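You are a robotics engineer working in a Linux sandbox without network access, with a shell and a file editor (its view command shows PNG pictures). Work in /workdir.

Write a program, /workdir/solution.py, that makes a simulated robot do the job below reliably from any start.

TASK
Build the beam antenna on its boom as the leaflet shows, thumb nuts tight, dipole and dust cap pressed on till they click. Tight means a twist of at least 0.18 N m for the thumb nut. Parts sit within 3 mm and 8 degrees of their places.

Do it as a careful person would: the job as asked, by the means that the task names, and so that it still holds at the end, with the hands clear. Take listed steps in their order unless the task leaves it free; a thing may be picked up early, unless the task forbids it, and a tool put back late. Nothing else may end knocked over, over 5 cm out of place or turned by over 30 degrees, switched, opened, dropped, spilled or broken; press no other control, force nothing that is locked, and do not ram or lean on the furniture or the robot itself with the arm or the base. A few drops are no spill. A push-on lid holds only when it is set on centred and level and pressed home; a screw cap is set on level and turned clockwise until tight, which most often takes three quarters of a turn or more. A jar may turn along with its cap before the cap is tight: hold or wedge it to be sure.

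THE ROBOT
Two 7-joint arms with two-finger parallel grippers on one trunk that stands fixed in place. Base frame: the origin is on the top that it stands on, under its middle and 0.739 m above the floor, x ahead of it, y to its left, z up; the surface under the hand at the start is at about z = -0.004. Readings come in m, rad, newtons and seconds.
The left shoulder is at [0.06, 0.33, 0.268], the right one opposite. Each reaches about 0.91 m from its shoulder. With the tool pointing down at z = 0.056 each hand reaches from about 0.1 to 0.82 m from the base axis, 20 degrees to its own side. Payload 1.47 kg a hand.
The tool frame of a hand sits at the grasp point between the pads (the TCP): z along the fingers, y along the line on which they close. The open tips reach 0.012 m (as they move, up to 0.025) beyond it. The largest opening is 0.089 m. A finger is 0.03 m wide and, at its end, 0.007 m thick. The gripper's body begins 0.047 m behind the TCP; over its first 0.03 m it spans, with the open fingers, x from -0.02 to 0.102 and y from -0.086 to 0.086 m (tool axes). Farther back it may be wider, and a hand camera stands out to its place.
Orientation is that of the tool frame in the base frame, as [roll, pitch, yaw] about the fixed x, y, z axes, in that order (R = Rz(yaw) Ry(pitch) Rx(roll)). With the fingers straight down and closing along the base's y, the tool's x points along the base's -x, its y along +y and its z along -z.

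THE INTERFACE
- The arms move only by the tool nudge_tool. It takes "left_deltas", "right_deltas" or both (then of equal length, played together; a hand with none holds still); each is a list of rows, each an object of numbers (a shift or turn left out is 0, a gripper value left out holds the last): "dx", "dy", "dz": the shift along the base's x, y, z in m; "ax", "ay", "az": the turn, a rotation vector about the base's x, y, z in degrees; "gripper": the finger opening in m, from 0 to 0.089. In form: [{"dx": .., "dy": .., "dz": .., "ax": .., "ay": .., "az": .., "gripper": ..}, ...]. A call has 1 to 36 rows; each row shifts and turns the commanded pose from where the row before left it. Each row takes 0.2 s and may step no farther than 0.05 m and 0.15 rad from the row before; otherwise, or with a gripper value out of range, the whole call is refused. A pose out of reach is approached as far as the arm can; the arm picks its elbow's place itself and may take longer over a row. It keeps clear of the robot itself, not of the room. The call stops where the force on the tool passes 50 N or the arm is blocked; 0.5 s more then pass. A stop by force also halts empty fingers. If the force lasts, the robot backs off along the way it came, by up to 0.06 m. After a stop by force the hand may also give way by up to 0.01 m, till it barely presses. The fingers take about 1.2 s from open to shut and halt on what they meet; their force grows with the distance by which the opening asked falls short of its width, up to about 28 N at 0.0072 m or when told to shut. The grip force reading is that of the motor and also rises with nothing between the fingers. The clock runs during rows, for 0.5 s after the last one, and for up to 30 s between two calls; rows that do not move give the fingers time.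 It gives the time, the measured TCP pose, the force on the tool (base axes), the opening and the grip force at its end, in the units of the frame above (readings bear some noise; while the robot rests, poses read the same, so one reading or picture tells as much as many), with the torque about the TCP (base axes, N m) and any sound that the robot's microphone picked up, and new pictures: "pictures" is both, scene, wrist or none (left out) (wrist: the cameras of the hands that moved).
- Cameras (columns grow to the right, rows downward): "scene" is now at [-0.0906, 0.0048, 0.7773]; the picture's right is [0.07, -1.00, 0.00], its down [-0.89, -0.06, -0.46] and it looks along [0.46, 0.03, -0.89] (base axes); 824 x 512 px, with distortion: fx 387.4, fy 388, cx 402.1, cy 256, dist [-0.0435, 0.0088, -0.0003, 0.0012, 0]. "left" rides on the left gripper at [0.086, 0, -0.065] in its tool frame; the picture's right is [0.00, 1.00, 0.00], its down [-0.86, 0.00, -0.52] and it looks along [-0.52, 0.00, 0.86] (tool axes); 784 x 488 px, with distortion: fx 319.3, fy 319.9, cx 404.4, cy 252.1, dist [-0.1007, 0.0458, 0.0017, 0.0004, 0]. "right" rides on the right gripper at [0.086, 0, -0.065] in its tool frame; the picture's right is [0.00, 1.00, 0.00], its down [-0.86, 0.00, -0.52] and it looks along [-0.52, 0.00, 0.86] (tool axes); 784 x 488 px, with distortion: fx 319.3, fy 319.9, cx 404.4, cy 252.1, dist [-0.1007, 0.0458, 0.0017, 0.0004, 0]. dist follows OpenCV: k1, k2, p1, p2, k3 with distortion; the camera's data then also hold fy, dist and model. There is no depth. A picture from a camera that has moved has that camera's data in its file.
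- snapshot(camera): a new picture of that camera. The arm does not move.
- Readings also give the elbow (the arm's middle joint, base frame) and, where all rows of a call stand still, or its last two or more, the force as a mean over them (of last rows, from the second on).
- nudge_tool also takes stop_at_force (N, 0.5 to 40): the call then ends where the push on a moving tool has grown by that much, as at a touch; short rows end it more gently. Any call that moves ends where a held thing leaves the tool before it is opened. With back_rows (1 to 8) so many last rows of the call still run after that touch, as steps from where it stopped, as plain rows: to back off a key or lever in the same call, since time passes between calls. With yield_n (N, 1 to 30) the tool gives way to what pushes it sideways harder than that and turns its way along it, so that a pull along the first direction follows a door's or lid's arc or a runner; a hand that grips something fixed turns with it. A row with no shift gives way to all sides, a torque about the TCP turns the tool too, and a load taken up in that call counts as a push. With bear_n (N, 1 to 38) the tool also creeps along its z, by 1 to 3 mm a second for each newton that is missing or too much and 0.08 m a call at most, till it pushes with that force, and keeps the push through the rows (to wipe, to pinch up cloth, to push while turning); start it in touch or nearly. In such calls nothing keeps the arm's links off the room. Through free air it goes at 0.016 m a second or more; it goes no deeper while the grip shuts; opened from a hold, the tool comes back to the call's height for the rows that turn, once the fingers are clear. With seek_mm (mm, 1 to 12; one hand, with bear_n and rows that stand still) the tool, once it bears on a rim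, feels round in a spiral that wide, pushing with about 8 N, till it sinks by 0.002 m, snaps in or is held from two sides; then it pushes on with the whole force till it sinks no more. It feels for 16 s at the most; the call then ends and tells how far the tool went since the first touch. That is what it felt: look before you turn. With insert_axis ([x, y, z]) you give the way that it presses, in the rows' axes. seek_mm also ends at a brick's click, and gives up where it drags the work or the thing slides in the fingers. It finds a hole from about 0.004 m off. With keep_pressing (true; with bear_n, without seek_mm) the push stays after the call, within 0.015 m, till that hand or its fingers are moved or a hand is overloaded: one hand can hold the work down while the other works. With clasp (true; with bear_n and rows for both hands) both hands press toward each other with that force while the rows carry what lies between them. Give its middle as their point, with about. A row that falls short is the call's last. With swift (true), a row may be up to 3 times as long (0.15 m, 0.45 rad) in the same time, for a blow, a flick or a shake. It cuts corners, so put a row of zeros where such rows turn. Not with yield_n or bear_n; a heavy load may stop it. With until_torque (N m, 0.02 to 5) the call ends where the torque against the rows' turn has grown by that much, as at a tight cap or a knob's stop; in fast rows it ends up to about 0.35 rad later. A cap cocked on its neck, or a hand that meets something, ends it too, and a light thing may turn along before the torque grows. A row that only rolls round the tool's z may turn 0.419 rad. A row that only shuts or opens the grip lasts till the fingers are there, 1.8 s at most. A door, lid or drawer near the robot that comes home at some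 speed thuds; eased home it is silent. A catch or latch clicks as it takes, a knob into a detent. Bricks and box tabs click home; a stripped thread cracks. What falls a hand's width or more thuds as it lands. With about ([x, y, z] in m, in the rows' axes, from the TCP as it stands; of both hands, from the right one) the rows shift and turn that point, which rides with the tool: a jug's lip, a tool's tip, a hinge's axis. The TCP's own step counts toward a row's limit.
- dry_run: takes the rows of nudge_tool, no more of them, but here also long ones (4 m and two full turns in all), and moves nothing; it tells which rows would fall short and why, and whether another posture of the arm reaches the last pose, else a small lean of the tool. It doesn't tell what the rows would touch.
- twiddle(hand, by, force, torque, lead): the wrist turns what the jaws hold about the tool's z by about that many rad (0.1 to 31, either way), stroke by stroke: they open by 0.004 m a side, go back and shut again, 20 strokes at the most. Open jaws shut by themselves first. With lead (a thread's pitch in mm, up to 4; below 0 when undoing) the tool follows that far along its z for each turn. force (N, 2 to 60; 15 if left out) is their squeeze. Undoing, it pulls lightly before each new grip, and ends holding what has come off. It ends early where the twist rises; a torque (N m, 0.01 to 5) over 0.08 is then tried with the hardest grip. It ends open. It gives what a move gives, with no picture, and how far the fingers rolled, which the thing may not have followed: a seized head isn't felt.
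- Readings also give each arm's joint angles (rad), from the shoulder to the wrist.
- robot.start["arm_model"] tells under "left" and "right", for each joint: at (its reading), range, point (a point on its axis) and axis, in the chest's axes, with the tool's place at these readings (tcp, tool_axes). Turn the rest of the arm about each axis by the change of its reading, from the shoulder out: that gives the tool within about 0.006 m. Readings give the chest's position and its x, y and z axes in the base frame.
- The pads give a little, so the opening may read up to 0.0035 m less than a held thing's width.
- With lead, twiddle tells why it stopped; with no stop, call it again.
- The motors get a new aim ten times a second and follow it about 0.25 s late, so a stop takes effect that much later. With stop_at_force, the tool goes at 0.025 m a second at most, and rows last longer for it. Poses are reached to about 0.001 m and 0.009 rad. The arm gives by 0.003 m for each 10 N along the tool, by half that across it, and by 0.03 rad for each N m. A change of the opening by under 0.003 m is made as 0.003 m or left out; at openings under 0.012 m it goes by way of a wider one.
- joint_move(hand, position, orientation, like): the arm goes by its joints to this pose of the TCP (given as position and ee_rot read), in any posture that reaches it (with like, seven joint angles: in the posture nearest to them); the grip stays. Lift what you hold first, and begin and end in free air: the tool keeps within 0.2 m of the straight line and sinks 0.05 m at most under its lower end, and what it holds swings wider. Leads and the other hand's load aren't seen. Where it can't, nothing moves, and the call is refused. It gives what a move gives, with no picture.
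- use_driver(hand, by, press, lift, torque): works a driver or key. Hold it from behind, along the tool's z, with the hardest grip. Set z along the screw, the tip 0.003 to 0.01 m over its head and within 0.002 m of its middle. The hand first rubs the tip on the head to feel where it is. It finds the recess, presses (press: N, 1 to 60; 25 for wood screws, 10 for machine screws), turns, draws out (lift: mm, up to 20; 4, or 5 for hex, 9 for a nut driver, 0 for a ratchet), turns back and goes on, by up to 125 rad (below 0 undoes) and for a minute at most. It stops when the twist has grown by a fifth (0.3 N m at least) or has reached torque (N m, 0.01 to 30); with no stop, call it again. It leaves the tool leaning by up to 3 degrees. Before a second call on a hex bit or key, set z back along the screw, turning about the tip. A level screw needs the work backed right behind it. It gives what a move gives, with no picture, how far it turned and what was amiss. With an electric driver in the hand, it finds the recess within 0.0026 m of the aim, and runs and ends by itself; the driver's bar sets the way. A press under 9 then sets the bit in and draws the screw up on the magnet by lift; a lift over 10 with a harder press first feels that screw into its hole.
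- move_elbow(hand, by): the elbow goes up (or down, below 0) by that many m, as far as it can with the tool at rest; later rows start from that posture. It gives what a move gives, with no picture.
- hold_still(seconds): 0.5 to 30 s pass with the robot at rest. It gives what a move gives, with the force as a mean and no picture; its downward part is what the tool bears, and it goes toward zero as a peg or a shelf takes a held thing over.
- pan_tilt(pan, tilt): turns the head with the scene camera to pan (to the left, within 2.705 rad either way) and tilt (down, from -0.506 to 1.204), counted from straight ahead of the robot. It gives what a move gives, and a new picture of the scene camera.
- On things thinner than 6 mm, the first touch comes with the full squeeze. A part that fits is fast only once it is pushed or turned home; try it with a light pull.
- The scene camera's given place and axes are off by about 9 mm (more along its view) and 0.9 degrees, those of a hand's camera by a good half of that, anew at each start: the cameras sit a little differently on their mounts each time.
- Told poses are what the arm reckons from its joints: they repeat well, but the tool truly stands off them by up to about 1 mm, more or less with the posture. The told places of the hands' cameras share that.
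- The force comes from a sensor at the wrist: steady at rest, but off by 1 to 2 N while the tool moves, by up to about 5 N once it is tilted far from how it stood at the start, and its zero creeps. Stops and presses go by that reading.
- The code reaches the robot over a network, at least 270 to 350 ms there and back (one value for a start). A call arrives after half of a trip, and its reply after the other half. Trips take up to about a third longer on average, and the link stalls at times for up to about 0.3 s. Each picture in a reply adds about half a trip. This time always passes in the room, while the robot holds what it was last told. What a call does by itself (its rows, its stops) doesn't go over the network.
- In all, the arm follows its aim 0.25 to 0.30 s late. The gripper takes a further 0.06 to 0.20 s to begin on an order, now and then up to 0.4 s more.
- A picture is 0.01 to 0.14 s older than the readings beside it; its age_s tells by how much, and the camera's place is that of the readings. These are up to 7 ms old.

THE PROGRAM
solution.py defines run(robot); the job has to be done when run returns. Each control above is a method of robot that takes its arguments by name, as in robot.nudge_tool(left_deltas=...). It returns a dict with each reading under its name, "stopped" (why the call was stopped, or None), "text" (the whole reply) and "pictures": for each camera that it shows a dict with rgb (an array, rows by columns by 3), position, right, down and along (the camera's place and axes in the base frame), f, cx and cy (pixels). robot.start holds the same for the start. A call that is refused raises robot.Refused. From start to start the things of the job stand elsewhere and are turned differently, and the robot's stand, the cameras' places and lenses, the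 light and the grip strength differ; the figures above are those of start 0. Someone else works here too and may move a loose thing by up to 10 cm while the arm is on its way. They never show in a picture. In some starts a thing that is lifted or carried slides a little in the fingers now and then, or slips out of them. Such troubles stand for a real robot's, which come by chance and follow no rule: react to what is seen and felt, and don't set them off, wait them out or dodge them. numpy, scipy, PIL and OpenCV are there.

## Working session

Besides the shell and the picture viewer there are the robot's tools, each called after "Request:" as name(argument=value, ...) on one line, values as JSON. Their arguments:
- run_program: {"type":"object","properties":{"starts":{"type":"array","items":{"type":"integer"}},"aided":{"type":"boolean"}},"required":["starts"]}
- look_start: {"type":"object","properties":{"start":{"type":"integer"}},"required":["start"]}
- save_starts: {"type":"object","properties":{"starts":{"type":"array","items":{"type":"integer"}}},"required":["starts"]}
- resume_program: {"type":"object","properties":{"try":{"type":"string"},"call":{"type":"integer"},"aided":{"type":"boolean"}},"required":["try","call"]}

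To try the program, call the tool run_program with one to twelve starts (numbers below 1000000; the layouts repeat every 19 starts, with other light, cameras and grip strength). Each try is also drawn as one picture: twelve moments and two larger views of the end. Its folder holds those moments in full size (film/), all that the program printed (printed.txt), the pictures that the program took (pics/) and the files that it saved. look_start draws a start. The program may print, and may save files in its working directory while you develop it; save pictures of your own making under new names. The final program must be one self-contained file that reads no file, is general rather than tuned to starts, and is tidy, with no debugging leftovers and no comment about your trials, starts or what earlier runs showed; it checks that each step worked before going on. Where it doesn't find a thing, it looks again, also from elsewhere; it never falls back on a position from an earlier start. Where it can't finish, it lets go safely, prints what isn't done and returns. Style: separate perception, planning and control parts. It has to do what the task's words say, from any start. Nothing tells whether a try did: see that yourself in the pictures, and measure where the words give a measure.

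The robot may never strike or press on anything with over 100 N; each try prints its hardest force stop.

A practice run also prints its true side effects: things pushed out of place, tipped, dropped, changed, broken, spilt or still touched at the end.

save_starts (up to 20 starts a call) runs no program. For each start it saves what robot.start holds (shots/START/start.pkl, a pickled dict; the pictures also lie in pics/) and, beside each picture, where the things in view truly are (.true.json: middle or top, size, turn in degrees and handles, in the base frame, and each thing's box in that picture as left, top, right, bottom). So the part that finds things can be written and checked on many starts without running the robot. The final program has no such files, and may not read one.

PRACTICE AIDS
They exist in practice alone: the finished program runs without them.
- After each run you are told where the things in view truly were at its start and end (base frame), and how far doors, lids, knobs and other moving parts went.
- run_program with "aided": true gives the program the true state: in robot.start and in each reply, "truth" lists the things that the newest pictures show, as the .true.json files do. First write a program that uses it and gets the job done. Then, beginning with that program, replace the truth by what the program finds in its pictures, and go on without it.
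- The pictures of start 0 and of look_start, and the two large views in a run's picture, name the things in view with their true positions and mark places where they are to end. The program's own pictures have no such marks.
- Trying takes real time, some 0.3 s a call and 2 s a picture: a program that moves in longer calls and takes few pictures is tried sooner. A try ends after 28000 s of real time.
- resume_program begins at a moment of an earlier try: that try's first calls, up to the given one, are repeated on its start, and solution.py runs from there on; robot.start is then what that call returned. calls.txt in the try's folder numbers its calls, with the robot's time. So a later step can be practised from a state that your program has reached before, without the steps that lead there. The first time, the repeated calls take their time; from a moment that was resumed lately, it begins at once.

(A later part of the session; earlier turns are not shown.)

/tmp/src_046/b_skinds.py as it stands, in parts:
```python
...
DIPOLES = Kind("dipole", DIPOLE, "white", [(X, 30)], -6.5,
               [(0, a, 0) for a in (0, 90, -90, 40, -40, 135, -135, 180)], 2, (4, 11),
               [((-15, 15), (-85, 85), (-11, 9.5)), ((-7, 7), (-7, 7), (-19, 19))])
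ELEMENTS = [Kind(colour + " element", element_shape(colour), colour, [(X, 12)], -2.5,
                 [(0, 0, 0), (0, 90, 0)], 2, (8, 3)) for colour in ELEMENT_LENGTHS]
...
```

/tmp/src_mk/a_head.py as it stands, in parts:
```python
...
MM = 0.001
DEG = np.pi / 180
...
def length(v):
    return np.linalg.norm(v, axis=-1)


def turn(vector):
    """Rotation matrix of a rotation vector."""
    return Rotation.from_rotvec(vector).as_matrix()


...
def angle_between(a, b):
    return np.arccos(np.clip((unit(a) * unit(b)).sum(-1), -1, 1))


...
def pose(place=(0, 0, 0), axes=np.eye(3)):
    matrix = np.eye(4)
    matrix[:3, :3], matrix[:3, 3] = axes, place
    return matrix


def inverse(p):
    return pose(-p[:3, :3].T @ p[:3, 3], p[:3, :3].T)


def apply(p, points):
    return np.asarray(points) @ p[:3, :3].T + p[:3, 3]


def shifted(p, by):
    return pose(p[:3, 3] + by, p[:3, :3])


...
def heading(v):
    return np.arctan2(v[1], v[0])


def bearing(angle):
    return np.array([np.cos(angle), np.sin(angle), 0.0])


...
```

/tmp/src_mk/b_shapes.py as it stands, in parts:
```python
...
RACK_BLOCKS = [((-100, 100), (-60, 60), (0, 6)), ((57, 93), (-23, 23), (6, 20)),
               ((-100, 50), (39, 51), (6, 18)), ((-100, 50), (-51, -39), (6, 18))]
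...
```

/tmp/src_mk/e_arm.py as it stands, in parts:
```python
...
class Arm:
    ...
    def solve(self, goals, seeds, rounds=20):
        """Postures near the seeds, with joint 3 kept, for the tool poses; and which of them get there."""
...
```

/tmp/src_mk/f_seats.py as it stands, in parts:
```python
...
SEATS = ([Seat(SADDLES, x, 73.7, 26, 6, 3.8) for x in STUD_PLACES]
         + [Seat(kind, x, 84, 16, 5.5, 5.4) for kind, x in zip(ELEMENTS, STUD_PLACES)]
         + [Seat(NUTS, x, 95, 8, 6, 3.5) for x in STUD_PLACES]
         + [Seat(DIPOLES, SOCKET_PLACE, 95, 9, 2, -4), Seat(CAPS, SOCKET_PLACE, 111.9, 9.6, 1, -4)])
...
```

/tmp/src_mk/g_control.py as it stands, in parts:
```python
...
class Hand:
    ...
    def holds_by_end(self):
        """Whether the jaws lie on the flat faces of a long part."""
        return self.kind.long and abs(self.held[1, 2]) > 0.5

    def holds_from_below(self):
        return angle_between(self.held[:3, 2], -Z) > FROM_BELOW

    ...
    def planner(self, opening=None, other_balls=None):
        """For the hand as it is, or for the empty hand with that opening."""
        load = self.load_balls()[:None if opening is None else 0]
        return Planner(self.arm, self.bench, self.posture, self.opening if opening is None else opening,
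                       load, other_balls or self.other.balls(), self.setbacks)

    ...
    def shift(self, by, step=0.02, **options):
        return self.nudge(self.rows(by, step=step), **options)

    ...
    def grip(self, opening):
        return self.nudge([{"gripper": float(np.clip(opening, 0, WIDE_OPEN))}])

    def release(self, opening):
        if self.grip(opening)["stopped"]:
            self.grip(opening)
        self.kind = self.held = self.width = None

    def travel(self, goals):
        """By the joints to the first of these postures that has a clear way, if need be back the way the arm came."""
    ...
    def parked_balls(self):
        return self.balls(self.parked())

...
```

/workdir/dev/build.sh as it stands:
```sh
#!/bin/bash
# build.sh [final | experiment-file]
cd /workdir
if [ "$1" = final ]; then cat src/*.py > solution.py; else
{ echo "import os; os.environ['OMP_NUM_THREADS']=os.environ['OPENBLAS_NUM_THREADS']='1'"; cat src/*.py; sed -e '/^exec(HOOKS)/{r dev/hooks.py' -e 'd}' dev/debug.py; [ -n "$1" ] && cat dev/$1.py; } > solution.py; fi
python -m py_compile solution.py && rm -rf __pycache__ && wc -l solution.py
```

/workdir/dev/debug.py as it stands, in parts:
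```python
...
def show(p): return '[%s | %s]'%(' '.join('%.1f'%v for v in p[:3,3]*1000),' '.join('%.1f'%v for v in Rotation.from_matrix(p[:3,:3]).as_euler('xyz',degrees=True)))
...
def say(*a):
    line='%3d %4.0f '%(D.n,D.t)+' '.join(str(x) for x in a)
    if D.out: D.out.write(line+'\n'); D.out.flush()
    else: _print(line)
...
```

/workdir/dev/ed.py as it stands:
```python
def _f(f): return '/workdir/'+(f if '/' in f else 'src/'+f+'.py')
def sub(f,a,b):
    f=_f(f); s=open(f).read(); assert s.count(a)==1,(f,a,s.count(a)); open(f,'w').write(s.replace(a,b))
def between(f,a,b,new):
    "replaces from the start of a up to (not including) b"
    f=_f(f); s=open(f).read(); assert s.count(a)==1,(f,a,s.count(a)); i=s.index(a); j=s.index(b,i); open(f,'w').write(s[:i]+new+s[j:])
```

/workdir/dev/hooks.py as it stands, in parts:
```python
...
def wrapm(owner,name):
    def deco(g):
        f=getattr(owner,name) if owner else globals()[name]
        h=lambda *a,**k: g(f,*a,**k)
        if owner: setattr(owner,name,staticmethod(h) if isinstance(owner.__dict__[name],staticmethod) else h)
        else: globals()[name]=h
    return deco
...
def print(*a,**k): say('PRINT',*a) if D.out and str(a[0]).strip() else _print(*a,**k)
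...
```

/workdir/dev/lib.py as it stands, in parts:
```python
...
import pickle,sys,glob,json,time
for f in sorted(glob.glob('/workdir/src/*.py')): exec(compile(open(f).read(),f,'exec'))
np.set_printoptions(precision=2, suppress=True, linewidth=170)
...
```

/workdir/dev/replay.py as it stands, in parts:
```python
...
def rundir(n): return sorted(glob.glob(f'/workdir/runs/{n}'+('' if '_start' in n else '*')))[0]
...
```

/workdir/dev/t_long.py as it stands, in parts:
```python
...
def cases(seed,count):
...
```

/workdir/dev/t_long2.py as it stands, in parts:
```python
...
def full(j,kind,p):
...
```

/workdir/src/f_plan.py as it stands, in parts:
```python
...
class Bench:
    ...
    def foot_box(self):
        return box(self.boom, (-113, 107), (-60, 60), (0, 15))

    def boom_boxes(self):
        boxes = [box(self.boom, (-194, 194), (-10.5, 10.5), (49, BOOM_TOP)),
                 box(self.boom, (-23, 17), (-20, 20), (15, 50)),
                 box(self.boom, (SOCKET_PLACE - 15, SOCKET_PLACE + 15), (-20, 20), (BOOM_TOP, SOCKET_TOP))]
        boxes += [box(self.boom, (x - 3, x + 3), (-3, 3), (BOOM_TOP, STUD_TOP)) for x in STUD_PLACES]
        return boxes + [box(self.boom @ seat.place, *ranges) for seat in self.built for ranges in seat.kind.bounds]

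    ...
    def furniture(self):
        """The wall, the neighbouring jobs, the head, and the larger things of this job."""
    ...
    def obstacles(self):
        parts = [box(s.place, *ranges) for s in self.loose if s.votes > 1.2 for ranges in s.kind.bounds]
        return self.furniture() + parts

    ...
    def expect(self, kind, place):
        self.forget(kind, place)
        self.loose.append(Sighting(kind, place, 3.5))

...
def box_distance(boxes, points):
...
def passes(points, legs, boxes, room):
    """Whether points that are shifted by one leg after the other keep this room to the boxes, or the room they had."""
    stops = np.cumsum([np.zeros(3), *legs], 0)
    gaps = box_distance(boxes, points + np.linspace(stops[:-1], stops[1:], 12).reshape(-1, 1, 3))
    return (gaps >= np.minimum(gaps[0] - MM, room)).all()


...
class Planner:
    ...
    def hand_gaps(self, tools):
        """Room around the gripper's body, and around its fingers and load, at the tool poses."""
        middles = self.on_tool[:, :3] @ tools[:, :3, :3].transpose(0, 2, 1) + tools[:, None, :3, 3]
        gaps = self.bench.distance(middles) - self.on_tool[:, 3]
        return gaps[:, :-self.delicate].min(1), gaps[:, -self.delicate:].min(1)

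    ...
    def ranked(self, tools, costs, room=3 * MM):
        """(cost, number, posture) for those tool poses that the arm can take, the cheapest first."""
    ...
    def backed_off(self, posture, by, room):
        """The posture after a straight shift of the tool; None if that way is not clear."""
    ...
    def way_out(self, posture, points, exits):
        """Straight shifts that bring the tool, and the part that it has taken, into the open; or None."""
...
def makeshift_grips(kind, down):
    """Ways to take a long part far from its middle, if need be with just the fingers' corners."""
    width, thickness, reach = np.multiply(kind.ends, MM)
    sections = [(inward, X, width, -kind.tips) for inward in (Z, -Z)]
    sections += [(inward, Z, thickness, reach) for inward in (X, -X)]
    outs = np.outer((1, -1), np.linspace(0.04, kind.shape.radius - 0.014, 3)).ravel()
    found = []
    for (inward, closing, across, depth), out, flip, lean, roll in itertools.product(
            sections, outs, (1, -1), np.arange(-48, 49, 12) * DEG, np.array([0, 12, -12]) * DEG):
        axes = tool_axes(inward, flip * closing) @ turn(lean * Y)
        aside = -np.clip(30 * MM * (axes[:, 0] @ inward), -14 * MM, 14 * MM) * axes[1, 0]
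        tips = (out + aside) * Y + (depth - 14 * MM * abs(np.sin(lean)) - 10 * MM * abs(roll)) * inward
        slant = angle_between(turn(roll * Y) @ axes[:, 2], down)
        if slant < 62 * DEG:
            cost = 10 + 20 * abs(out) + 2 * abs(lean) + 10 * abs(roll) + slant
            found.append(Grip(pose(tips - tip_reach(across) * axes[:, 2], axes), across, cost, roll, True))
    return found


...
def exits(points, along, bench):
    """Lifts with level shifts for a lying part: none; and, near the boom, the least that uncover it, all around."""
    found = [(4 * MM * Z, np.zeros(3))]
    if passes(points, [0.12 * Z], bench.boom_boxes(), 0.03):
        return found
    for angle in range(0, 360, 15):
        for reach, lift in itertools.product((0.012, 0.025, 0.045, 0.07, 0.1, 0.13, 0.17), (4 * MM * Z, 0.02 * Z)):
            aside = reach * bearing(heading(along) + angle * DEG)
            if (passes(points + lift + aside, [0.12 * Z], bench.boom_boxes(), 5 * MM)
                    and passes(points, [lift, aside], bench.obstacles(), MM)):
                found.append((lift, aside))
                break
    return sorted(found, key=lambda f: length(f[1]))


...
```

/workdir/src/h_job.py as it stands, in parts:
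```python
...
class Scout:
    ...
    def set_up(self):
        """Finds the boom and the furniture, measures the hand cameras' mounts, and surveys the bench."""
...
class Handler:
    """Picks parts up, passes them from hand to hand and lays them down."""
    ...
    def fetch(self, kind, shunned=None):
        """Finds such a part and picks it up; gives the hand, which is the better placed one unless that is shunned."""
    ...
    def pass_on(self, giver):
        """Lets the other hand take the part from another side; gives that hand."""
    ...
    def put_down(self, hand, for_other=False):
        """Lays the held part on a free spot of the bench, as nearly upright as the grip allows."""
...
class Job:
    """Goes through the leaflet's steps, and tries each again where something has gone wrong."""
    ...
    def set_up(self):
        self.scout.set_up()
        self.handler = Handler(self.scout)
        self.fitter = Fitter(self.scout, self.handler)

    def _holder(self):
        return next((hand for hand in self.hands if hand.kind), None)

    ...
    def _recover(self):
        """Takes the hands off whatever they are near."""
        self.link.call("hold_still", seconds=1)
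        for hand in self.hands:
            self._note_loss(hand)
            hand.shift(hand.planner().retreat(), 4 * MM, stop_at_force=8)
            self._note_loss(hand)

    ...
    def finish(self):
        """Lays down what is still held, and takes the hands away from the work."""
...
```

```bash
cd /workdir/dev && python - <<'E'
from ed import *
sub('f_plan',"np.arange(-48, 49, 12)","np.arange(-60, 61, 12)")
E
(python t_long2.py 0 110 0 57 77 & python t_long2.py 1 110 4 69 103; wait); cat t_slide4.py; cat x_side.py x_tumble.py; cat debug.py
```

```text
1 4 045_start222 5 [-134.   50.    6.] yaw 1 pitch 0 up 0.0 NONE inf 8s
0 0 045_start220 7 [ 42. -15.  19.] yaw 30 pitch 0 up 1.0 NONE inf 13s
0 57 045_start213 6 [-132.   19.    4.] yaw 12 pitch 0 up 1.0 NONE inf 1s
1 69 045_start220 5 [-160.    8.    8.] yaw -41 pitch 2 up 0.0 NONE inf 14s
0 77 045_start217 7 [-271.   -2.    4.] yaw -1 pitch 0 up 1.0 NONE inf 22s
1 103 045_start218 12 [-111.   17.   28.] yaw -11 pitch 10 up 0.0 NONE inf 19s
from replay import *
S=pickle.load(open('slides.pkl','rb')); O=sorted(pickle.load(open('slides0.pkl','rb'))+pickle.load(open('slides1.pkl','rb')),key=lambda o:o[0])
def old(R,s,eye):
    place,merit=R['0']; sight=unit(place[:3,3]-eye)
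    for k,gain in (('f0.2',.05),('f5',.2)):
        slid,m=R[k]; moved=slid[:3,3]-s['b0'][:3,3]
        ch=length([length(np.cross(moved,sight))/MM,moved@sight/(3.5*MM),angle_between(slid[:3,2],place[:3,2])/(4*DEG)])
        if m>max(merit+gain,.28) and ch>1: place,merit=slid,m
        if merit>.5: break
    return place,merit
def new(g,gain,least,ok,gain2):
    def f(R,s,eye):
        place,merit=R['0']; p,m=R[g]
        if m>max(merit+gain,.28):
            merit=m
            if length(p[:3,3]-s['b0'][:3,3])>least*MM: place=p
        if merit<ok:
            p,m=R['f5']
            if m>max(merit+gain2,.28): place,merit=p,m
        return place,merit
    return f
def ev(name,f,v=0):
    E=[]
    for i,R,eye in O:
        s=S[i]; p,m=f(R,s,eye); e=s['tool'][:3,:3]@(p[:3,3]-s['tp'])/MM; E.append((length(e[:2]),abs(e[2])))
        if v and (E[-1][0]>1.9 or E[-1][1]>2.5): print('   ',s['n'][1:].replace('_start',':'),s['c'],KINDS[s['kind']].name[:6],'true',((s['tp']-s['b0'][:3,3])/MM).round(1),'tilt',s['tilt'],'e',e.round(1),*['%s%s%.2f'%(k,((R[k][0]-s['b0'])[[0,2],3]/MM).round(1),R[k][1]) for k in ('0','g0.1','f5')])
    E=np.array(E); print(name,'rms',np.sqrt((E**2).mean(0)).round(3),'lat>1.5,2,3',[(E[:,0]>t).sum() for t in (1.5,2,3)],'z>2,3',[(E[:,1]>t).sum() for t in (2,3)])
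ev('old',old)
for a in itertools.product(('g0.03','g0.1'),(.05,),(0,1.3),(.45,.6),(.2,.3)): ev(a,new(*a))
ev('pick',new('g0.1',.05,1.3,.45,.2),1)
def experiment(robot):
    job=Job(robot); L,R=job.hands
    def go(h,T): job.link.call('joint_move',hand=h.side,position=T[:3,3].tolist(),orientation=Rotation.from_matrix(T[:3,:3]).as_euler('xyz').tolist())
    go(R,pose([0.33,-0.15,0.22],downward(-np.pi/2)))
    z=unit([0,-0.86,-0.52]); x=unit([0,-0.52,0.86]); A=np.stack([x,np.cross(z,x),z],1)
    z=unit([0,-0.86,0.52]); x=unit([0,0.52,0.86]); B=np.stack([x,np.cross(z,x),z],1)
    z=unit([0,-0.86,-0.52]); x=unit([0,0.52,-0.86]); A=np.stack([x,np.cross(z,x),z],1)
    go(L,pose(np.array([0.33,0.07,0.29])-A@[0.086,0,-0.065],A))
    for op in (0.089,0.05,0.02,0.0):
        R.grip(op); job.link.call('hold_still',seconds=0.5); job.link.picture('left')
    R.grip(0.02); go(R,pose([0.33,-0.15,0.22],downward(np.pi))); job.link.call('hold_still',seconds=0.5); job.link.picture('left')

def tumble(job,kind,rng):
    global grips
    g0=grips
    if not kind.long: grips=lambda k,d:[Grip(g.tool,g.width,g.cost+abs(angle_between(g.tool[:3,2],-Z)/DEG-45)/4) for g in g0(k,d)]
    try: hand=job.handler.fetch(kind)
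    finally: grips=g0
    spots=free_spots(job.scout.bench,0.07); home=hand.arm.shoulder*[1,0.9,0]+0.32*X
    spots=spots[np.argsort(length(spots-home))[:4]]; T=[];C=[];P=[]
    for spot,a,tilt,h in itertools.product(spots,range(0,360,30),(55,-55) if kind.long else (150,135,120,-150,-135,-120,90,-90),(0.04,0.06,0.09)):
        p=pose(spot+h*Z,turn(a*DEG*Z)@turn(tilt*DEG*(Y if kind.long else hand.held[1,:3]))); t=p@inverse(hand.held)
        if t[2,2]<0.3: T.append(t); P.append(p); C.append(30*h+(150-abs(tilt))/15)
    _,i,q=hand.planner(hand.width+0.02).ranked(T,C,0.008)[0]
    hand.travel([q]); hand.release(hand.width+0.02); say('TUMBLED',kind.name,show(P[i])); hand.shift(0.05*Z-0.02*T[i][:3,2]); job.link.call('hold_still',seconds=1)
    job.scout.bench.expect(kind,pose([*P[i][:2,3],job.scout.bench.level+0.01]))
def experiment(robot):
    job=Job(robot); job.set_up(); rng=np.random.default_rng(0)
    for i in (12,13,0,4,8,1,5,9):
        if D.t>1400: break
        seat=SEATS[i]
        try:
            if i!=12:
                try: tumble(job,seat.kind,rng)
                except (Trouble,IndexError) as e: say('tumble failed',e); job._recover()
            job.fitter.screw_down=lambda h,s:None; job._sits=lambda h,s,k:Job._sits(job,h,s,0.01 if s.kind is NUTS else k)
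            job.build(seat)
        except Trouble as e:
            say('FAILED',e); job.finish()
    job.finish()
_c=Link.call
def _lim(self,*a,**k):
    if D.t>1700: raise RuntimeError('time')
    return _c(self,*a,**k)
Link.call=_lim


# ---- debug ----
import os, pickle, time, traceback, functools
cv2.setNumThreads(1)
np.set_printoptions(precision=2, suppress=True, linewidth=170)
def show(p): return '[%s | %s]'%(' '.join('%.1f'%v for v in p[:3,3]*1000),' '.join('%.1f'%v for v in Rotation.from_matrix(p[:3,:3]).as_euler('xyz',degrees=True)))
class D: log=None; n=0; t=0; truth=[]; out=None; job=None; calls=[]
def say(*a):
    line='%3d %4.0f '%(D.n,D.t)+' '.join(str(x) for x in a)
    if D.out: D.out.write(line+'\n'); D.out.flush()
    else: _print(line)
def _slim(r):
    r=dict(r); r['pictures']={c:{k:v for k,v in p.items() if k!='rgb'} for c,p in (r.get('pictures') or {}).items()}; return r
def _fmt(v):
    if isinstance(v,np.ndarray) and v.shape==(4,4): return show(v)
    if isinstance(v,(float,np.floating)): return '%.4g'%v
    if isinstance(v,(Kind,Seat)): return v.name[:18]
    if isinstance(v,Hand): return v.side
    if isinstance(v,Grip): return 'grip(w%.0f lean%.0f c%.1f)'%(v.width/MM,angle_between(v.tool[:3,2],-Z)/DEG,v.cost)
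    if isinstance(v,tuple): return ' '.join(_fmt(x) for x in v)
    if isinstance(v,(bool,np.bool_,str,int)): return str(v)
    return ''
_call=Link.call
def _logged(self,name,**a):
    try: r=_call(self,name,**a)
    except Trouble as e:
        D.n+=1
        if D.log: pickle.dump((name,a,str(e)),D.log); D.log.flush()
        say('REFUSED',str(e)[:200]); raise
    D.n+=1; D.t=r.get('time_s',D.t)
    if r.get('truth'): D.truth=r['truth']
    if D.log: pickle.dump((name,a,_slim(r)),D.log); D.log.flush()
    extra=[l for l in r['text'].split('\n') if l and not l.startswith(('left','right','time_s','chest','head','Picture','picture'))]
    if name in('nudge_tool','twiddle','joint_move','hold_still') and (r.get('stopped') or name=='twiddle' or 'bear_n' in a or r.get('heard')):
        h=a.get('hand') or ('left' if 'left_deltas' in a else 'right')
        say('   >',name,{k:v for k,v in a.items() if 'deltas' not in k and k not in('position','like','orientation','hand','insert_axis')},'z%.1f'%(r[h+'_position'][2]*1000),'F',r[h+'_force'],' | '.join(extra)[:260])
    return r
Link.call=_logged
def trace(owner,name,before=False):
    f=getattr(owner,name,None) if owner else globals().get(name)
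    if f is None: return
    @functools.wraps(f)
    def g(*a,**k):
        if before: say('##',name,_fmt(a))
        try: r=f(*a,**k)
        except Trouble as e: say('!!',name,_fmt(a),'TROUBLE',e); raise
        if not before: say(name,_fmt(a),'->',_fmt(r))
        return r
    if owner: setattr(owner,name,g)
    else: globals()[name]=g
def true_near(kind,p):
    T=[x for x in D.truth if x['name'].endswith(kind.name)]
    if not T: return ''
    x=min(T,key=lambda x:length(np.array(x['centre'])-p[:3,3]))
    return 'err %s yaw %s tilt %s'%(((p[:3,3]-x['centre'])*1000).round(1),x.get('yaw'),x.get('tilt'))
exec(HOOKS)
_run=run
def run(robot):
    if type(robot).__name__ not in ('Replay','Sim'):
        D.log=open('log.pkl','wb'); D.out=open('trace.txt','w'); pickle.dump(('start',{},_slim(robot.start)),D.log)
    D.truth=robot.start.get('truth',[])
    t=time.process_time()
    try: (globals().get('experiment') or _run)(robot)
    except Exception: say(traceback.format_exc())
    say('END cpu %.0f'%(time.process_time()-t))
    if D.log: print(' '*3000)
```

```bash
cd /workdir/dev && cat > t_why.py <<'E'
from t_long2 import *
for i,(n,j,kind,p,k,pitch) in enumerate(cases(int(sys.argv[1]),110)):
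    if str(i) not in sys.argv[2:]: continue
    b=j.scout.bench; print(i,n,k,'loose',[(s.kind.name,(apply(inverse(b.boom),s.place[:3,3])/MM).round().tolist(),round(s.votes,1)) for s in b.loose if s.votes>1.2 and length(s.place[:3,3]-p[:3,3])<0.25])
    print('rack',show(inverse(b.boom)@b.rack),'leaf',show(inverse(b.boom)@b.leaflet),'sh',[(apply(inverse(b.boom),s)/MM).round() for s in b.shoulders],'mast',(inverse(b.boom)[:3,3]/MM).round())
    G=makeshift_grips(kind,-p[2,:3]); print(len(G),[((l+a)@b.boom[:3,:3]/MM).round().tolist() for l,a in exits(apply(p,kind.shape.samples),p[:3,1],b)])
    for h in j.hands:
        pl=h.planner(G[0].width+0.01,h.other.parked_balls()); T=np.array([p@g.tool for g in G]); body,f=pl.hand_gaps(T)
        ok=(body>2*MM)&(f>1.2*MM); R=pl.ranked(T,np.zeros(len(T)),1.2*MM)
        print(h.side,'body ok',(body>2*MM).sum(),'fing ok',(f>1.2*MM).sum(),'both',ok.sum(),'ranked',len(R),'start',sum(pl.backed_off(q,-0.05*T[a][:3,2],1.2*MM) is not None for _,a,q in R))
    for a in np.flatnonzero(ok)[:8]: t=inverse(b.boom)@T[a]; print('  ',(t[:3,3]/MM).round(),t[:3,2],t[:3,0])
E
(python t_why.py 0 0 57 77 > /tmp/a & python t_why.py 1 4 69 103 >/tmp/b; wait); cat /tmp/a /tmp/b
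```

```text
0 045_start220 7 loose [('thumb nut', [94.0, -214.0, 10.0], 3.0), ('thumb nut', [247.0, 106.0, 10.0], 3.0)]
rack [-352.6 53.6 -0.1 | -0.0 0.0 27.2] leaf [-2.8 254.8 0.1 | -0.0 0.0 0.2] sh [array([-414., -282.,  274.]), array([ 246., -308.,  274.])] mast [ -86. -355.    6.]
396 [[-0.0, 0.0, 4.0], [-26.0, 97.0, 4.0], [92.0, -92.0, 4.0], [112.0, -65.0, 4.0], [65.0, 112.0, 4.0], [34.0, 125.0, 20.0], [164.0, 44.0, 4.0], [120.0, 120.0, 4.0], [147.0, 85.0, 4.0]]
left body ok 21 fing ok 84 both 6 ranked 0 start 0
right body ok 21 fing ok 84 both 6 ranked 8 start 0
   [ 70. -73.  43.] [-0.34  0.8  -0.49] [-0.41  0.34  0.85]
   [ 73. -69.  45.] [-0.29  0.51 -0.81] [-0.4   0.7   0.59]
   [ 71. -77.  45.] [-0.25  0.71 -0.65] [-0.47  0.5   0.73]
   [ 75. -82.  43.] [-0.34  0.8  -0.49] [-0.41  0.34  0.85]
   [ 71. -77.  45.] [-0.25  0.71 -0.65] [ 0.47 -0.5  -0.73]
   [ 73. -69.  45.] [-0.29  0.51 -0.81] [ 0.4  -0.7  -0.59]
57 045_start213 6 loose [('thumb nut', [30.0, -161.0, 10.0], 3.0), ('dipole', [-206.0, -16.0, 24.0], 3.0), ('blue element', [-375.0, -33.0, 24.0], 3.0)]
rack [-323.4 -29.0 -0.1 | -0.0 -0.0 29.4] leaf [-24.0 215.2 0.1 | -0.0 0.0 3.7] sh [array([-351., -264.,  277.]), array([ 301., -366.,  277.])] mast [ -34. -374.    9.]
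396 [[-0.0, -0.0, 4.0]]
left body ok 9 fing ok 42 both 0 ranked 0 start 0
right body ok 9 fing ok 42 both 0 ranked 0 start 0
77 045_start217 7 loose [('dipole', [-289.0, -31.0, 24.0], 3.0), ('dipole', [-229.0, -199.0, 24.0], 2.2), ('dipole', [-507.0, -25.0, 24.0], 2.9)]
rack [-380.2 50.1 1.5 | 0.0 -0.0 -3.0] leaf [7.2 248.0 2.1 | 0.0 -0.0 0.9] sh [array([-265., -267.,  271.]), array([ 394., -302.,  272.])] mast [  62. -344.    3.]
396 [[-0.0, 0.0, 4.0]]
left body ok 189 fing ok 0 both 0 ranked 0 start 0
right body ok 189 fing ok 0 both 0 ranked 0 start 0
4 045_start222 5 loose [('thumb nut', [12.0, 97.0, 10.0], 3.0), ('dipole', [-260.0, 135.0, 24.0], 3.0), ('green element', [-315.0, 128.0, 24.0], 3.0)]
rack [-329.3 130.4 -0.0 | 0.0 0.0 -9.9] leaf [4.9 227.1 0.2 | -0.0 -0.0 0.1] sh [array([-222., -256.,  275.]), array([ 438., -283.,  276.])] mast [ 106. -330.    8.]
396 [[-0.0, -0.0, 4.0]]
left body ok 0 fing ok 126 both 0 ranked 0 start 0
right body ok 0 fing ok 126 both 0 ranked 0 start 0
69 045_start220 5 loose [('green element', [-325.0, 65.0, 24.0], 3.0), ('blue element', [-393.0, 32.0, 24.0], 3.0), ('dipole', [-265.0, 82.0, 24.0], 1.5)]
rack [-352.6 53.4 -0.1 | -0.0 0.0 27.2] leaf [-2.8 254.8 0.1 | -0.0 0.0 0.2] sh [array([-414., -282.,  274.]), array([ 246., -308.,  274.])] mast [ -86. -355.    6.]
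372 [[-0.0, 0.0, 4.0], [65.0, 76.0, 20.0], [9.0, -130.0, 20.0], [43.0, -123.0, 20.0], [73.0, -108.0, 20.0], [-108.0, -73.0, 4.0], [-85.0, -98.0, 20.0], [141.0, 95.0, 20.0], [-74.0, -153.0, 20.0], [-32.0, -167.0, 20.0]]
left body ok 54 fing ok 214 both 31 ranked 78 start 22
right body ok 54 fing ok 214 both 31 ranked 21 start 5
   [-125.   41.   36.] [-0.58 -0.45 -0.68] [ 0.34  0.63 -0.7 ]
   [-133.   48.   36.] [-0.37 -0.64 -0.68] [ 0.57  0.42 -0.7 ]
   [-129.   44.   34.] [-0.47 -0.54 -0.69] [-0.45 -0.53  0.72]
   [-125.   41.   36.] [-0.58 -0.45 -0.68] [-0.34 -0.63  0.7 ]
   [-133.   48.   36.] [-0.37 -0.64 -0.68] [-0.57 -0.42  0.7 ]
   [-129.   52.   34.] [-0.48 -0.71 -0.52] [-0.48 -0.28  0.83]
   [-193.  -30.   31.] [ 0.5   0.58 -0.64] [0.42 0.49 0.77]
   [-197.  -27.   32.] [ 0.61  0.49 -0.63] [0.3  0.59 0.75]
103 045_start218 12 loose []
rack [-328.1 20.5 0.0 | -0.0 -0.0 20.4] leaf [-21.4 236.9 0.1 | -0.0 0.0 -0.5] sh [array([-371., -246.,  275.]), array([ 286., -314.,  275.])] mast [ -48. -340.    7.]
360 [[-0.0, -0.0, 4.0], [-90.0, 45.0, 4.0], [-98.0, 20.0, 4.0], [-130.0, -8.0, 4.0]]
left body ok 39 fing ok 180 both 39 ranked 57 start 52
right body ok 39 fing ok 180 both 39 ranked 57 start 56
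   [-100.   52.   50.] [-0.17  0.21 -0.96] [-0.2  -0.97 -0.17]
   [-100.   51.   52.] [-0.21  0.   -0.98] [-0.16 -0.99  0.03]
   [-100.   50.   53.] [-0.23 -0.2  -0.95] [-0.11 -0.97  0.23]
   [-99.  54.  54.] [-0.25 -0.4  -0.88] [-0.06 -0.9   0.43]
   [-98.  60.  54.] [-0.26 -0.58 -0.77] [-0.  -0.8  0.6]
   [-100.   50.   53.] [-0.23 -0.2  -0.95] [ 0.11  0.97 -0.23]
   [-100.   51.   52.] [-0.21  0.   -0.98] [ 0.16  0.99 -0.03]
   [-100.   52.   50.] [-0.17  0.21 -0.96] [0.2  0.97 0.17]
```

```bash
cd /workdir/dev && cat > t_why2.py <<'E'
from t_long2 import *
for i,(n,j,kind,p,k,pitch) in enumerate(cases(int(sys.argv[1]),110)):
    if str(i) not in sys.argv[2:]: continue
    b=j.scout.bench; pts=apply(p,kind.shape.samples); print((kind.shape.samples/MM).round().tolist())
    print(passes(pts,[0.12*Z],b.boom_boxes(),0.03), (box_distance(b.obstacles(),pts)/MM).round(1))
    for angle in range(0,360,15):
        print(angle,[(int(passes(pts+l*Z+r*bearing(heading(p[:3,1])+angle*DEG),[0.12*Z],b.boom_boxes(),5*MM)),int(passes(pts,[l*Z,r*bearing(heading(p[:3,1])+angle*DEG)],b.obstacles(),MM))) for r in (.07,.1,.13,.17) for l in (4*MM,.02)])
    print(RACK_BLOCKS)
    break
E
python t_why2.py 0 57; grep -n "samples" ../src/b_shapes.py
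```

```text
[[-6.0, 75.0, -4.0], [-6.0, 57.0, -4.0], [-6.0, 39.0, -4.0], [-6.0, 21.0, -4.0], [-6.0, 3.0, -4.0], [-6.0, -15.0, -4.0], [-6.0, -33.0, -4.0], [-6.0, -51.0, -4.0], [-6.0, -69.0, -4.0], [-5.0, 76.0, -4.0], [6.0, 71.0, -4.0], [6.0, 53.0, -4.0], [6.0, 35.0, -4.0], [6.0, 17.0, -4.0], [6.0, -1.0, -4.0], [6.0, -19.0, -4.0], [6.0, -37.0, -4.0], [6.0, -55.0, -4.0], [6.0, -73.0, -4.0], [-6.0, -76.0, -3.0], [6.0, 76.0, 1.0], [6.0, -61.0, 4.0], [6.0, -43.0, 4.0], [6.0, -25.0, 4.0], [6.0, -7.0, 4.0], [6.0, 11.0, 4.0], [6.0, 29.0, 4.0], [6.0, 47.0, 4.0], [6.0, 65.0, 4.0], [-6.0, 76.0, -3.0], [-6.0, 59.0, 4.0], [-6.0, 41.0, 4.0], [-6.0, 23.0, 4.0], [-6.0, 5.0, 4.0], [-6.0, -13.0, 4.0], [-6.0, -31.0, 4.0], [-6.0, -49.0, 4.0], [-6.0, -67.0, 4.0], [3.0, 76.0, 4.0], [2.0, -3.0, 4.0], [-2.0, 3.0, 4.0], [3.0, -2.0, -4.0], [-3.0, 2.0, -4.0]]
False [18.  31.6 32.5 28.7 24.8 21.  17.2 13.4  9.6 16.8 20.2 26.9 20.4 16.6 12.7  8.9  5.1  1.3  0.   8.1 15.7  0.   3.8  7.7 11.5 15.3 19.1 23.7 27.1 17.  29.5 32.3 29.1
 25.3 21.4 17.6 13.8 10.  17.1 15.7 21.1 15.3 22. ]
0 [(0, 0), (0, 0), (1, 0), (1, 0), (0, 0), (0, 0), (1, 0), (1, 0)]
15 [(0, 0), (0, 0), (0, 0), (0, 0), (0, 0), (0, 0), (1, 0), (1, 0)]
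30 [(0, 0), (0, 0), (1, 0), (1, 0), (1, 0), (1, 0), (1, 0), (1, 0)]
45 [(0, 0), (0, 0), (0, 0), (0, 0), (1, 0), (1, 0), (1, 0), (1, 0)]
60 [(0, 0), (0, 0), (1, 0), (1, 0), (1, 0), (1, 0), (1, 0), (1, 0)]
75 [(0, 0), (0, 0), (1, 0), (1, 0), (1, 0), (1, 0), (1, 0), (1, 0)]
90 [(0, 0), (0, 0), (1, 0), (1, 0), (1, 0), (1, 0), (1, 0), (1, 0)]
105 [(0, 0), (0, 0), (1, 0), (1, 0), (1, 0), (1, 0), (1, 0), (1, 0)]
120 [(0, 0), (0, 0), (1, 0), (1, 0), (1, 0), (1, 0), (1, 0), (1, 0)]
135 [(0, 0), (0, 0), (0, 0), (0, 0), (1, 0), (1, 0), (1, 0), (1, 0)]
150 [(0, 0), (0, 0), (0, 0), (0, 0), (0, 0), (0, 0), (1, 0), (1, 0)]
165 [(0, 0), (0, 0), (0, 0), (0, 0), (0, 0), (0, 0), (0, 0), (0, 0)]
180 [(0, 0), (0, 0), (0, 0), (0, 0), (1, 0), (1, 0), (1, 0), (1, 0)]
195 [(0, 0), (0, 0), (0, 0), (0, 0), (0, 0), (0, 0), (1, 0), (1, 0)]
210 [(0, 0), (0, 0), (0, 0), (0, 0), (0, 0), (0, 0), (0, 0), (0, 0)]
225 [(0, 0), (0, 0), (0, 0), (0, 0), (0, 0), (0, 0), (0, 0), (0, 0)]
240 [(0, 0), (0, 0), (0, 0), (0, 0), (0, 0), (0, 0), (0, 0), (0, 0)]
255 [(0, 0), (0, 0), (0, 0), (0, 0), (0, 0), (0, 0), (0, 0), (0, 0)]
270 [(0, 0), (0, 0), (0, 0), (0, 0), (0, 0), (0, 0), (0, 0), (0, 0)]
285 [(0, 0), (0, 0), (0, 0), (0, 0), (0, 0), (0, 0), (1, 0), (1, 0)]
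300 [(0, 0), (0, 0), (0, 0), (0, 0), (0, 0), (0, 0), (0, 0), (0, 0)]
315 [(0, 0), (0, 0), (1, 0), (1, 0), (1, 0), (1, 0), (1, 0), (1, 0)]
330 [(0, 0), (0, 0), (1, 0), (1, 0), (1, 0), (1, 0), (1, 0), (1, 0)]
345 [(0, 0), (0, 0), (1, 0), (1, 0), (1, 0), (1, 0), (1, 0), (1, 0)]
[((-100, 100), (-60, 60), (0, 6)), ((57, 93), (-23, 23), (6, 20)), ((-100, 50), (39, 51), (6, 18)), ((-100, 50), (-51, -39), (6, 18))]
72:        self.samples = self.points[::max(1, len(rows) // 40)]
```

```bash
cd /workdir/dev && cat > t_why2.py <<'E'
from t_long2 import *
for i,(n,j,kind,p,k,pitch) in enumerate(cases(int(sys.argv[1]),110)):
    if str(i) not in sys.argv[2:]: continue
    b=j.scout.bench; pts=apply(p,kind.shape.samples)
    print((apply(inverse(b.boom),pts[[0,8]])/MM).round())
    for angle in (0,180):
      for l in (.004,.02):
        legs=[l*Z,.13*bearing(heading(p[:3,1])+angle*DEG)]
        print(angle,l,[(show(inverse(b.boom)@B[0]),(B[1]/MM).round()) for B in b.obstacles() if not passes(pts,legs,[B],MM)])
    break
E
python t_why2.py 0 57;python t_why2.py 1 4
```

```text
[[-153.   91.   -0.]
 [-123.  -50.   -0.]]
0 0.004 [('[-3.0 0.0 7.5 | 0.0 0.0 0.0]', array([110.,  60.,   8.])), ('[-26.0 245.7 102.3 | 62.1 0.0 3.7]', array([211., 150.,  66.]))]
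0 0.02 [('[-3.0 0.0 7.5 | 0.0 0.0 0.0]', array([110.,  60.,   8.])), ('[-26.0 245.7 102.3 | 62.1 0.0 3.7]', array([211., 150.,  66.]))]
180 0.004 [('[-3.0 0.0 7.5 | 0.0 0.0 0.0]', array([110.,  60.,   8.]))]
180 0.02 [('[-3.0 0.0 7.5 | 0.0 0.0 0.0]', array([110.,  60.,   8.]))]
[[-139.  129.   11.]
 [-136.  -14.   11.]]
0 0.004 [('[4.8 257.6 102.3 | 62.1 -0.0 0.1]', array([211., 150.,  66.]))]
0 0.02 [('[4.8 257.6 102.3 | 62.1 -0.0 0.1]', array([211., 150.,  66.]))]
180 0.004 [('[4.8 257.6 102.3 | 62.1 -0.0 0.1]', array([211., 150.,  66.]))]
180 0.02 [('[4.8 257.6 102.3 | 62.1 -0.0 0.1]', array([211., 150.,  66.]))]
```

```bash
cd /workdir/dev && python - <<'E'
from ed import *
sub('f_plan','''            if (passes(points + lift + aside, [0.12 * Z], bench.boom_boxes(), 5 * MM)
                    and passes(points, [lift, aside], bench.obstacles(), MM)):''','''            if (passes(points, [lift, aside, 0.12 * Z], bench.boom_boxes(), 5 * MM)
                    and passes(points + lift, [aside], bench.obstacles(), MM)):''')
E
cat > t_small.py <<'E'
# small parts dropped near the boom: outcome with this source tree
from t_long2 import *
rng=np.random.default_rng(int(sys.argv[1])); names=[os.path.basename(d) for d in sorted(glob.glob('/workdir/runs/031_*')+glob.glob('/workdir/runs/045_*'))]
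i=0
while i<int(sys.argv[2]):
    n=rng.choice(names); sts=sorted(int(f.split('state')[-1][:-4]) for f in glob.glob(rundir(n)+'/state*.pkl'))
    k=rng.choice([1,3,8,9,11,13]); kind=SEATS[k].kind; j=at(n,sts[k]); b=j.scout.bench
    for h in j.hands: h.setbacks=0
    for _ in range(4):
        xy=apply(b.boom,[rng.uniform(-.22,.22),rng.uniform(-.09,.09),0]); R=turn(rng.uniform(0,6.3)*Z)@kind.rests[rng.integers(len(kind.rests))]
        p=pose(xy,R); p=shifted(p,(b.level-apply(p,kind.shape.corners)[:,2].min())*Z)
        g=lambda p: box_distance(b.furniture(),apply(p,kind.shape.points)+0.5*MM*Z).min()
        if g(p)<0:
            p=shifted(p,0.015*Z)
            if box_distance([b.foot_box()],p[None,:3,3]*[1,1,0]+(b.level+0.007)*Z)[0]>-0.005: continue
        if g(p)<0: continue
        t=time.time(); r=full(j,kind,p); i+=1
        print(i,n,k,(apply(inverse(b.boom),p[:3,3])/MM).round(),'up %.1f'%p[2,2],r[:60],'%.0fs'%(time.time()-t),flush=True)
E
sed -i "s#glob.glob('/workdir/src/\*.py')#glob.glob(os.environ.get('SRC','/workdir/src')+'/*.py')#" lib.py
(timeout 570 python t_small.py 0 100 > /tmp/s_new.txt 2>&1 & SRC=/tmp/src_mk timeout 570 python t_small.py 0 100 > /tmp/s_old.txt 2>&1; wait); wc -l /tmp/s_*.txt; diff <(sed 's/ [0-9]*s$//' /tmp/s_old.txt) <(sed 's/ [0-9]*s$//' /tmp/s_new.txt) | grep '^[<>]'; grep -v ' ok ' /tmp/s_new.txt
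```

```text
  31 /tmp/s_new.txt
  33 /tmp/s_old.txt
  64 total
< 32 031_start93 8 [140.  23.   9.] up 0.8 slide
< 33 031_start93 8 [-156.  -17.   12.] up 0.0 slide
2 045_start220 9 [182.  19.  13.] up 0.0 slide 16s
3 045_start220 9 [19. 78.  9.] up 0.8 slide 20s
7 045_start220 3 [65. 21. 30.] up 0.0 slide 40s
9 045_start220 11 [-84.  -3.  24.] up 0.8 NONE inf 100s
11 045_start220 11 [ 41. -29.  22.] up -1.0 slide 52s
12 031_start84 13 [126. -47.  10.] up 0.0 slide 18s
13 031_start84 13 [-194.  -29.   10.] up 0.0 slide 23s
14 031_start84 13 [130. -48.   7.] up -1.0 slide 17s
15 045_start213 8 [-133.  -74.   12.] up 0.0 slide 18s
17 045_start213 8 [-26.  82.  13.] up 0.0 NONE inf 6s
19 031_start107 8 [126. -15.   9.] up 0.8 slide 23s
22 045_start536 13 [201. -63.  10.] up 0.0 grip 4.1 picked TROUBLE the left arm has no clear way worst  69s
25 031_start93 9 [-25.  78.  13.] up 0.0 slide 16s
28 031_start93 9 [-191.   61.   12.] up 0.0 slide 17s
30 045_start215 8 [-165.  -38.   13.] up 0.0 slide 28s
31 045_start215 8 [136.  11.   9.] up 0.8 NONE inf 27s
```

```bash
cd /workdir/dev && cat > x_make.py <<'E'

def forced(job,kind,rng):
    global grips, makeshift_grips
    g0,m0=grips,makeshift_grips; want=rng.choice([0,24,36,48,48,60,60]); out=rng.choice([0.04,0.06,0.08]); roll=rng.choice([0,0,12])
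    def some(k,d):
        G=m0(k,d)
        for g in G:
            lean=np.arcsin(abs(g.square[1,2]))/DEG; r=angle_between(g.square[:3,1],g.tool[:3,1])/DEG
            g.cost=abs(lean-want)/4+abs(abs(g.tool[1,3]+0.02*g.tool[1,2])-out)*40+abs(r-roll)/6; g.tag=(round(lean),round(r),round((g.tool[1,3]+0.02*g.tool[1,2])/MM),g.width)
        return G
    grips=lambda k,d:[]; makeshift_grips=some
    t0=Handler._take
    def tk(self,hand,kind,place,views,grip,*a): say('FORCED',kind.name,grip.tag,'up %.1f'%place[2,2]); return t0(self,hand,kind,place,views,grip,*a)
    Handler._take=tk
    try: hand=job.handler.fetch(kind)
    finally: grips,makeshift_grips,Handler._take=g0,m0,t0
    job.handler.put_down(hand); say('LAID',show(job.scout.bench.loose[-1].place))
def under(job,kind,rng):
    hand=job.handler.fetch(kind)
    while hand.holds_by_end() or hand.holds_from_below(): hand=job.handler.pass_on(hand)
    b=job.scout.bench; low=-kind.shape.corners[:,2].min()
    for _ in range(300):
        x=rng.choice([rng.uniform(-.095,-.05),rng.uniform(.045,.09),rng.uniform(.135,.18),rng.uniform(-.18,-.14)]); side=rng.choice([-1,1]); y=side*rng.uniform(.035,.055)
        p=hand.boom@pose([x,y,(0.015 if abs(x)<.1 else 0)+low+0.003],turn((rng.normal()*0.2+rng.choice([0,np.pi]))*Z)); t=p@inverse(hand.held)
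        pl=hand.planner(hand.width+0.01); R=pl.ranked([t],[0],3*MM)
        pts=apply(p,kind.shape.samples)
        if not R or box_distance(b.obstacles(),pts).min()<0.002: continue
        w=pl.way_out(R[0][2],pts,exits(pts,p[:3,1],b))
        if not w or pl.backed_off(R[0][2],0.05*Z,2*MM) is None: continue
        q=hand.arm.solve(shifted(t,sum(w)),R[0][2])[0][0]
        hand.travel([q]); hand.shift(-w[2],5*MM,stop_at_force=5); hand.shift(-w[1],5*MM,stop_at_force=5); hand.shift(-w[0],3*MM,stop_at_force=3)
        hand.release(hand.width+0.01); hand.shift(0.05*Z); b.expect(kind,p); say('UNDER',kind.name,show(inverse(hand.boom)@p)); return
    job.handler.put_down(hand)
def regain(job,kind):
    for attempt in range(8):
        for h in job.hands: h.setbacks=attempt
        try:
            hand=job._holder() or job.handler.fetch(kind); m=hand.makeshift
            while not m and (hand.holds_by_end() or hand.holds_from_below()): hand=job.handler.pass_on(hand)
            job.handler.put_down(hand); say('REGAINED',kind.name,'makeshift' if m else ''); return
        except Trouble as e: say('PRINT',e); job._recover()
def experiment(robot):
    job=Job(robot); job.set_up(); rng=np.random.default_rng(int(abs(job.scout.bench.boom[0,3])*1e6))
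    for kind in [ELEMENTS[0],DIPOLES,ELEMENTS[2]]:
        regain(job,kind)
        for step in (forced,forced,under):
            for h in job.hands: h.setbacks=0
            try: step(job,kind,rng)
            except Trouble as e: say('PRINT FAILED',step.__name__,e); job._recover()
            if step is under or job._holder(): regain(job,kind)
    job.finish()
E
cat >> hooks.py <<'E'
@wrapm(Handler,'pick')
def _(f,self,hand,kind,place,views):
    p0=Handler._plan
    def pl(*a):
        r=p0(*a)
        if r[1] and len(r[1])>3 and r[1][3][1].any(): say('WAYOUT',[(x/MM).round().tolist() for x in r[1][3]])
        return r
    self._plan=pl
    try: return f(self,hand,kind,place,views)
    finally: del self._plan
E
./build.sh x_make; cat tr.sh odd.sh
```

```text
2709 solution.py
#!/bin/bash
case $1 in *_start*) g=$1;; *) g="$1*";; esac
for f in /workdir/runs/$g/trace.txt; do echo "== ${f:14:-10}"; grep -v -e '^  File' -e '^     *[a-z~^]' -e '^$' -e Traceback $f | sed -e 's/ mm from the red end//' -e 's/; trying again//' -e 's/: the force on the tool changed.*/ TOUCH/' -e 's/; the commanded pose.*//' -e "s/nudge_tool//" -e 's/  */ /g' | awk -v a=${2:-0} -v b=${3:-99999} '$1+0>=a && $1+0<=b || $1 !~ /^[0-9]+$/' | cut -c1-${W:-230}; done
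#!/bin/bash
# notable lines only, repeats within one build folded
W=${W:-150} /workdir/dev/tr.sh $1 $2 $3 | awk '/^==/{print; m=0; delete n; b=""; next} /## build/{delete n; b=$0; next} / miss /{m++; next} /hole:/{if(m>2)print "   misses",m; m=0} /TUMBLED|FAILED|failed|PRINT|SLID|EMPTY|REFUSED|BOOM|## [^b]|END|Error/ || (/ > / && !/twiddle|heard: snap$|force.: 3. /) || (/identify/ && /tilt ([2-9][0-9]|1[0-9][0-9])$/) {k=$0; gsub(/[-0-9. ]/,"",k); if (n[k]++<'${N:-2}') {if(b)print b; b=""; print}}' 
```

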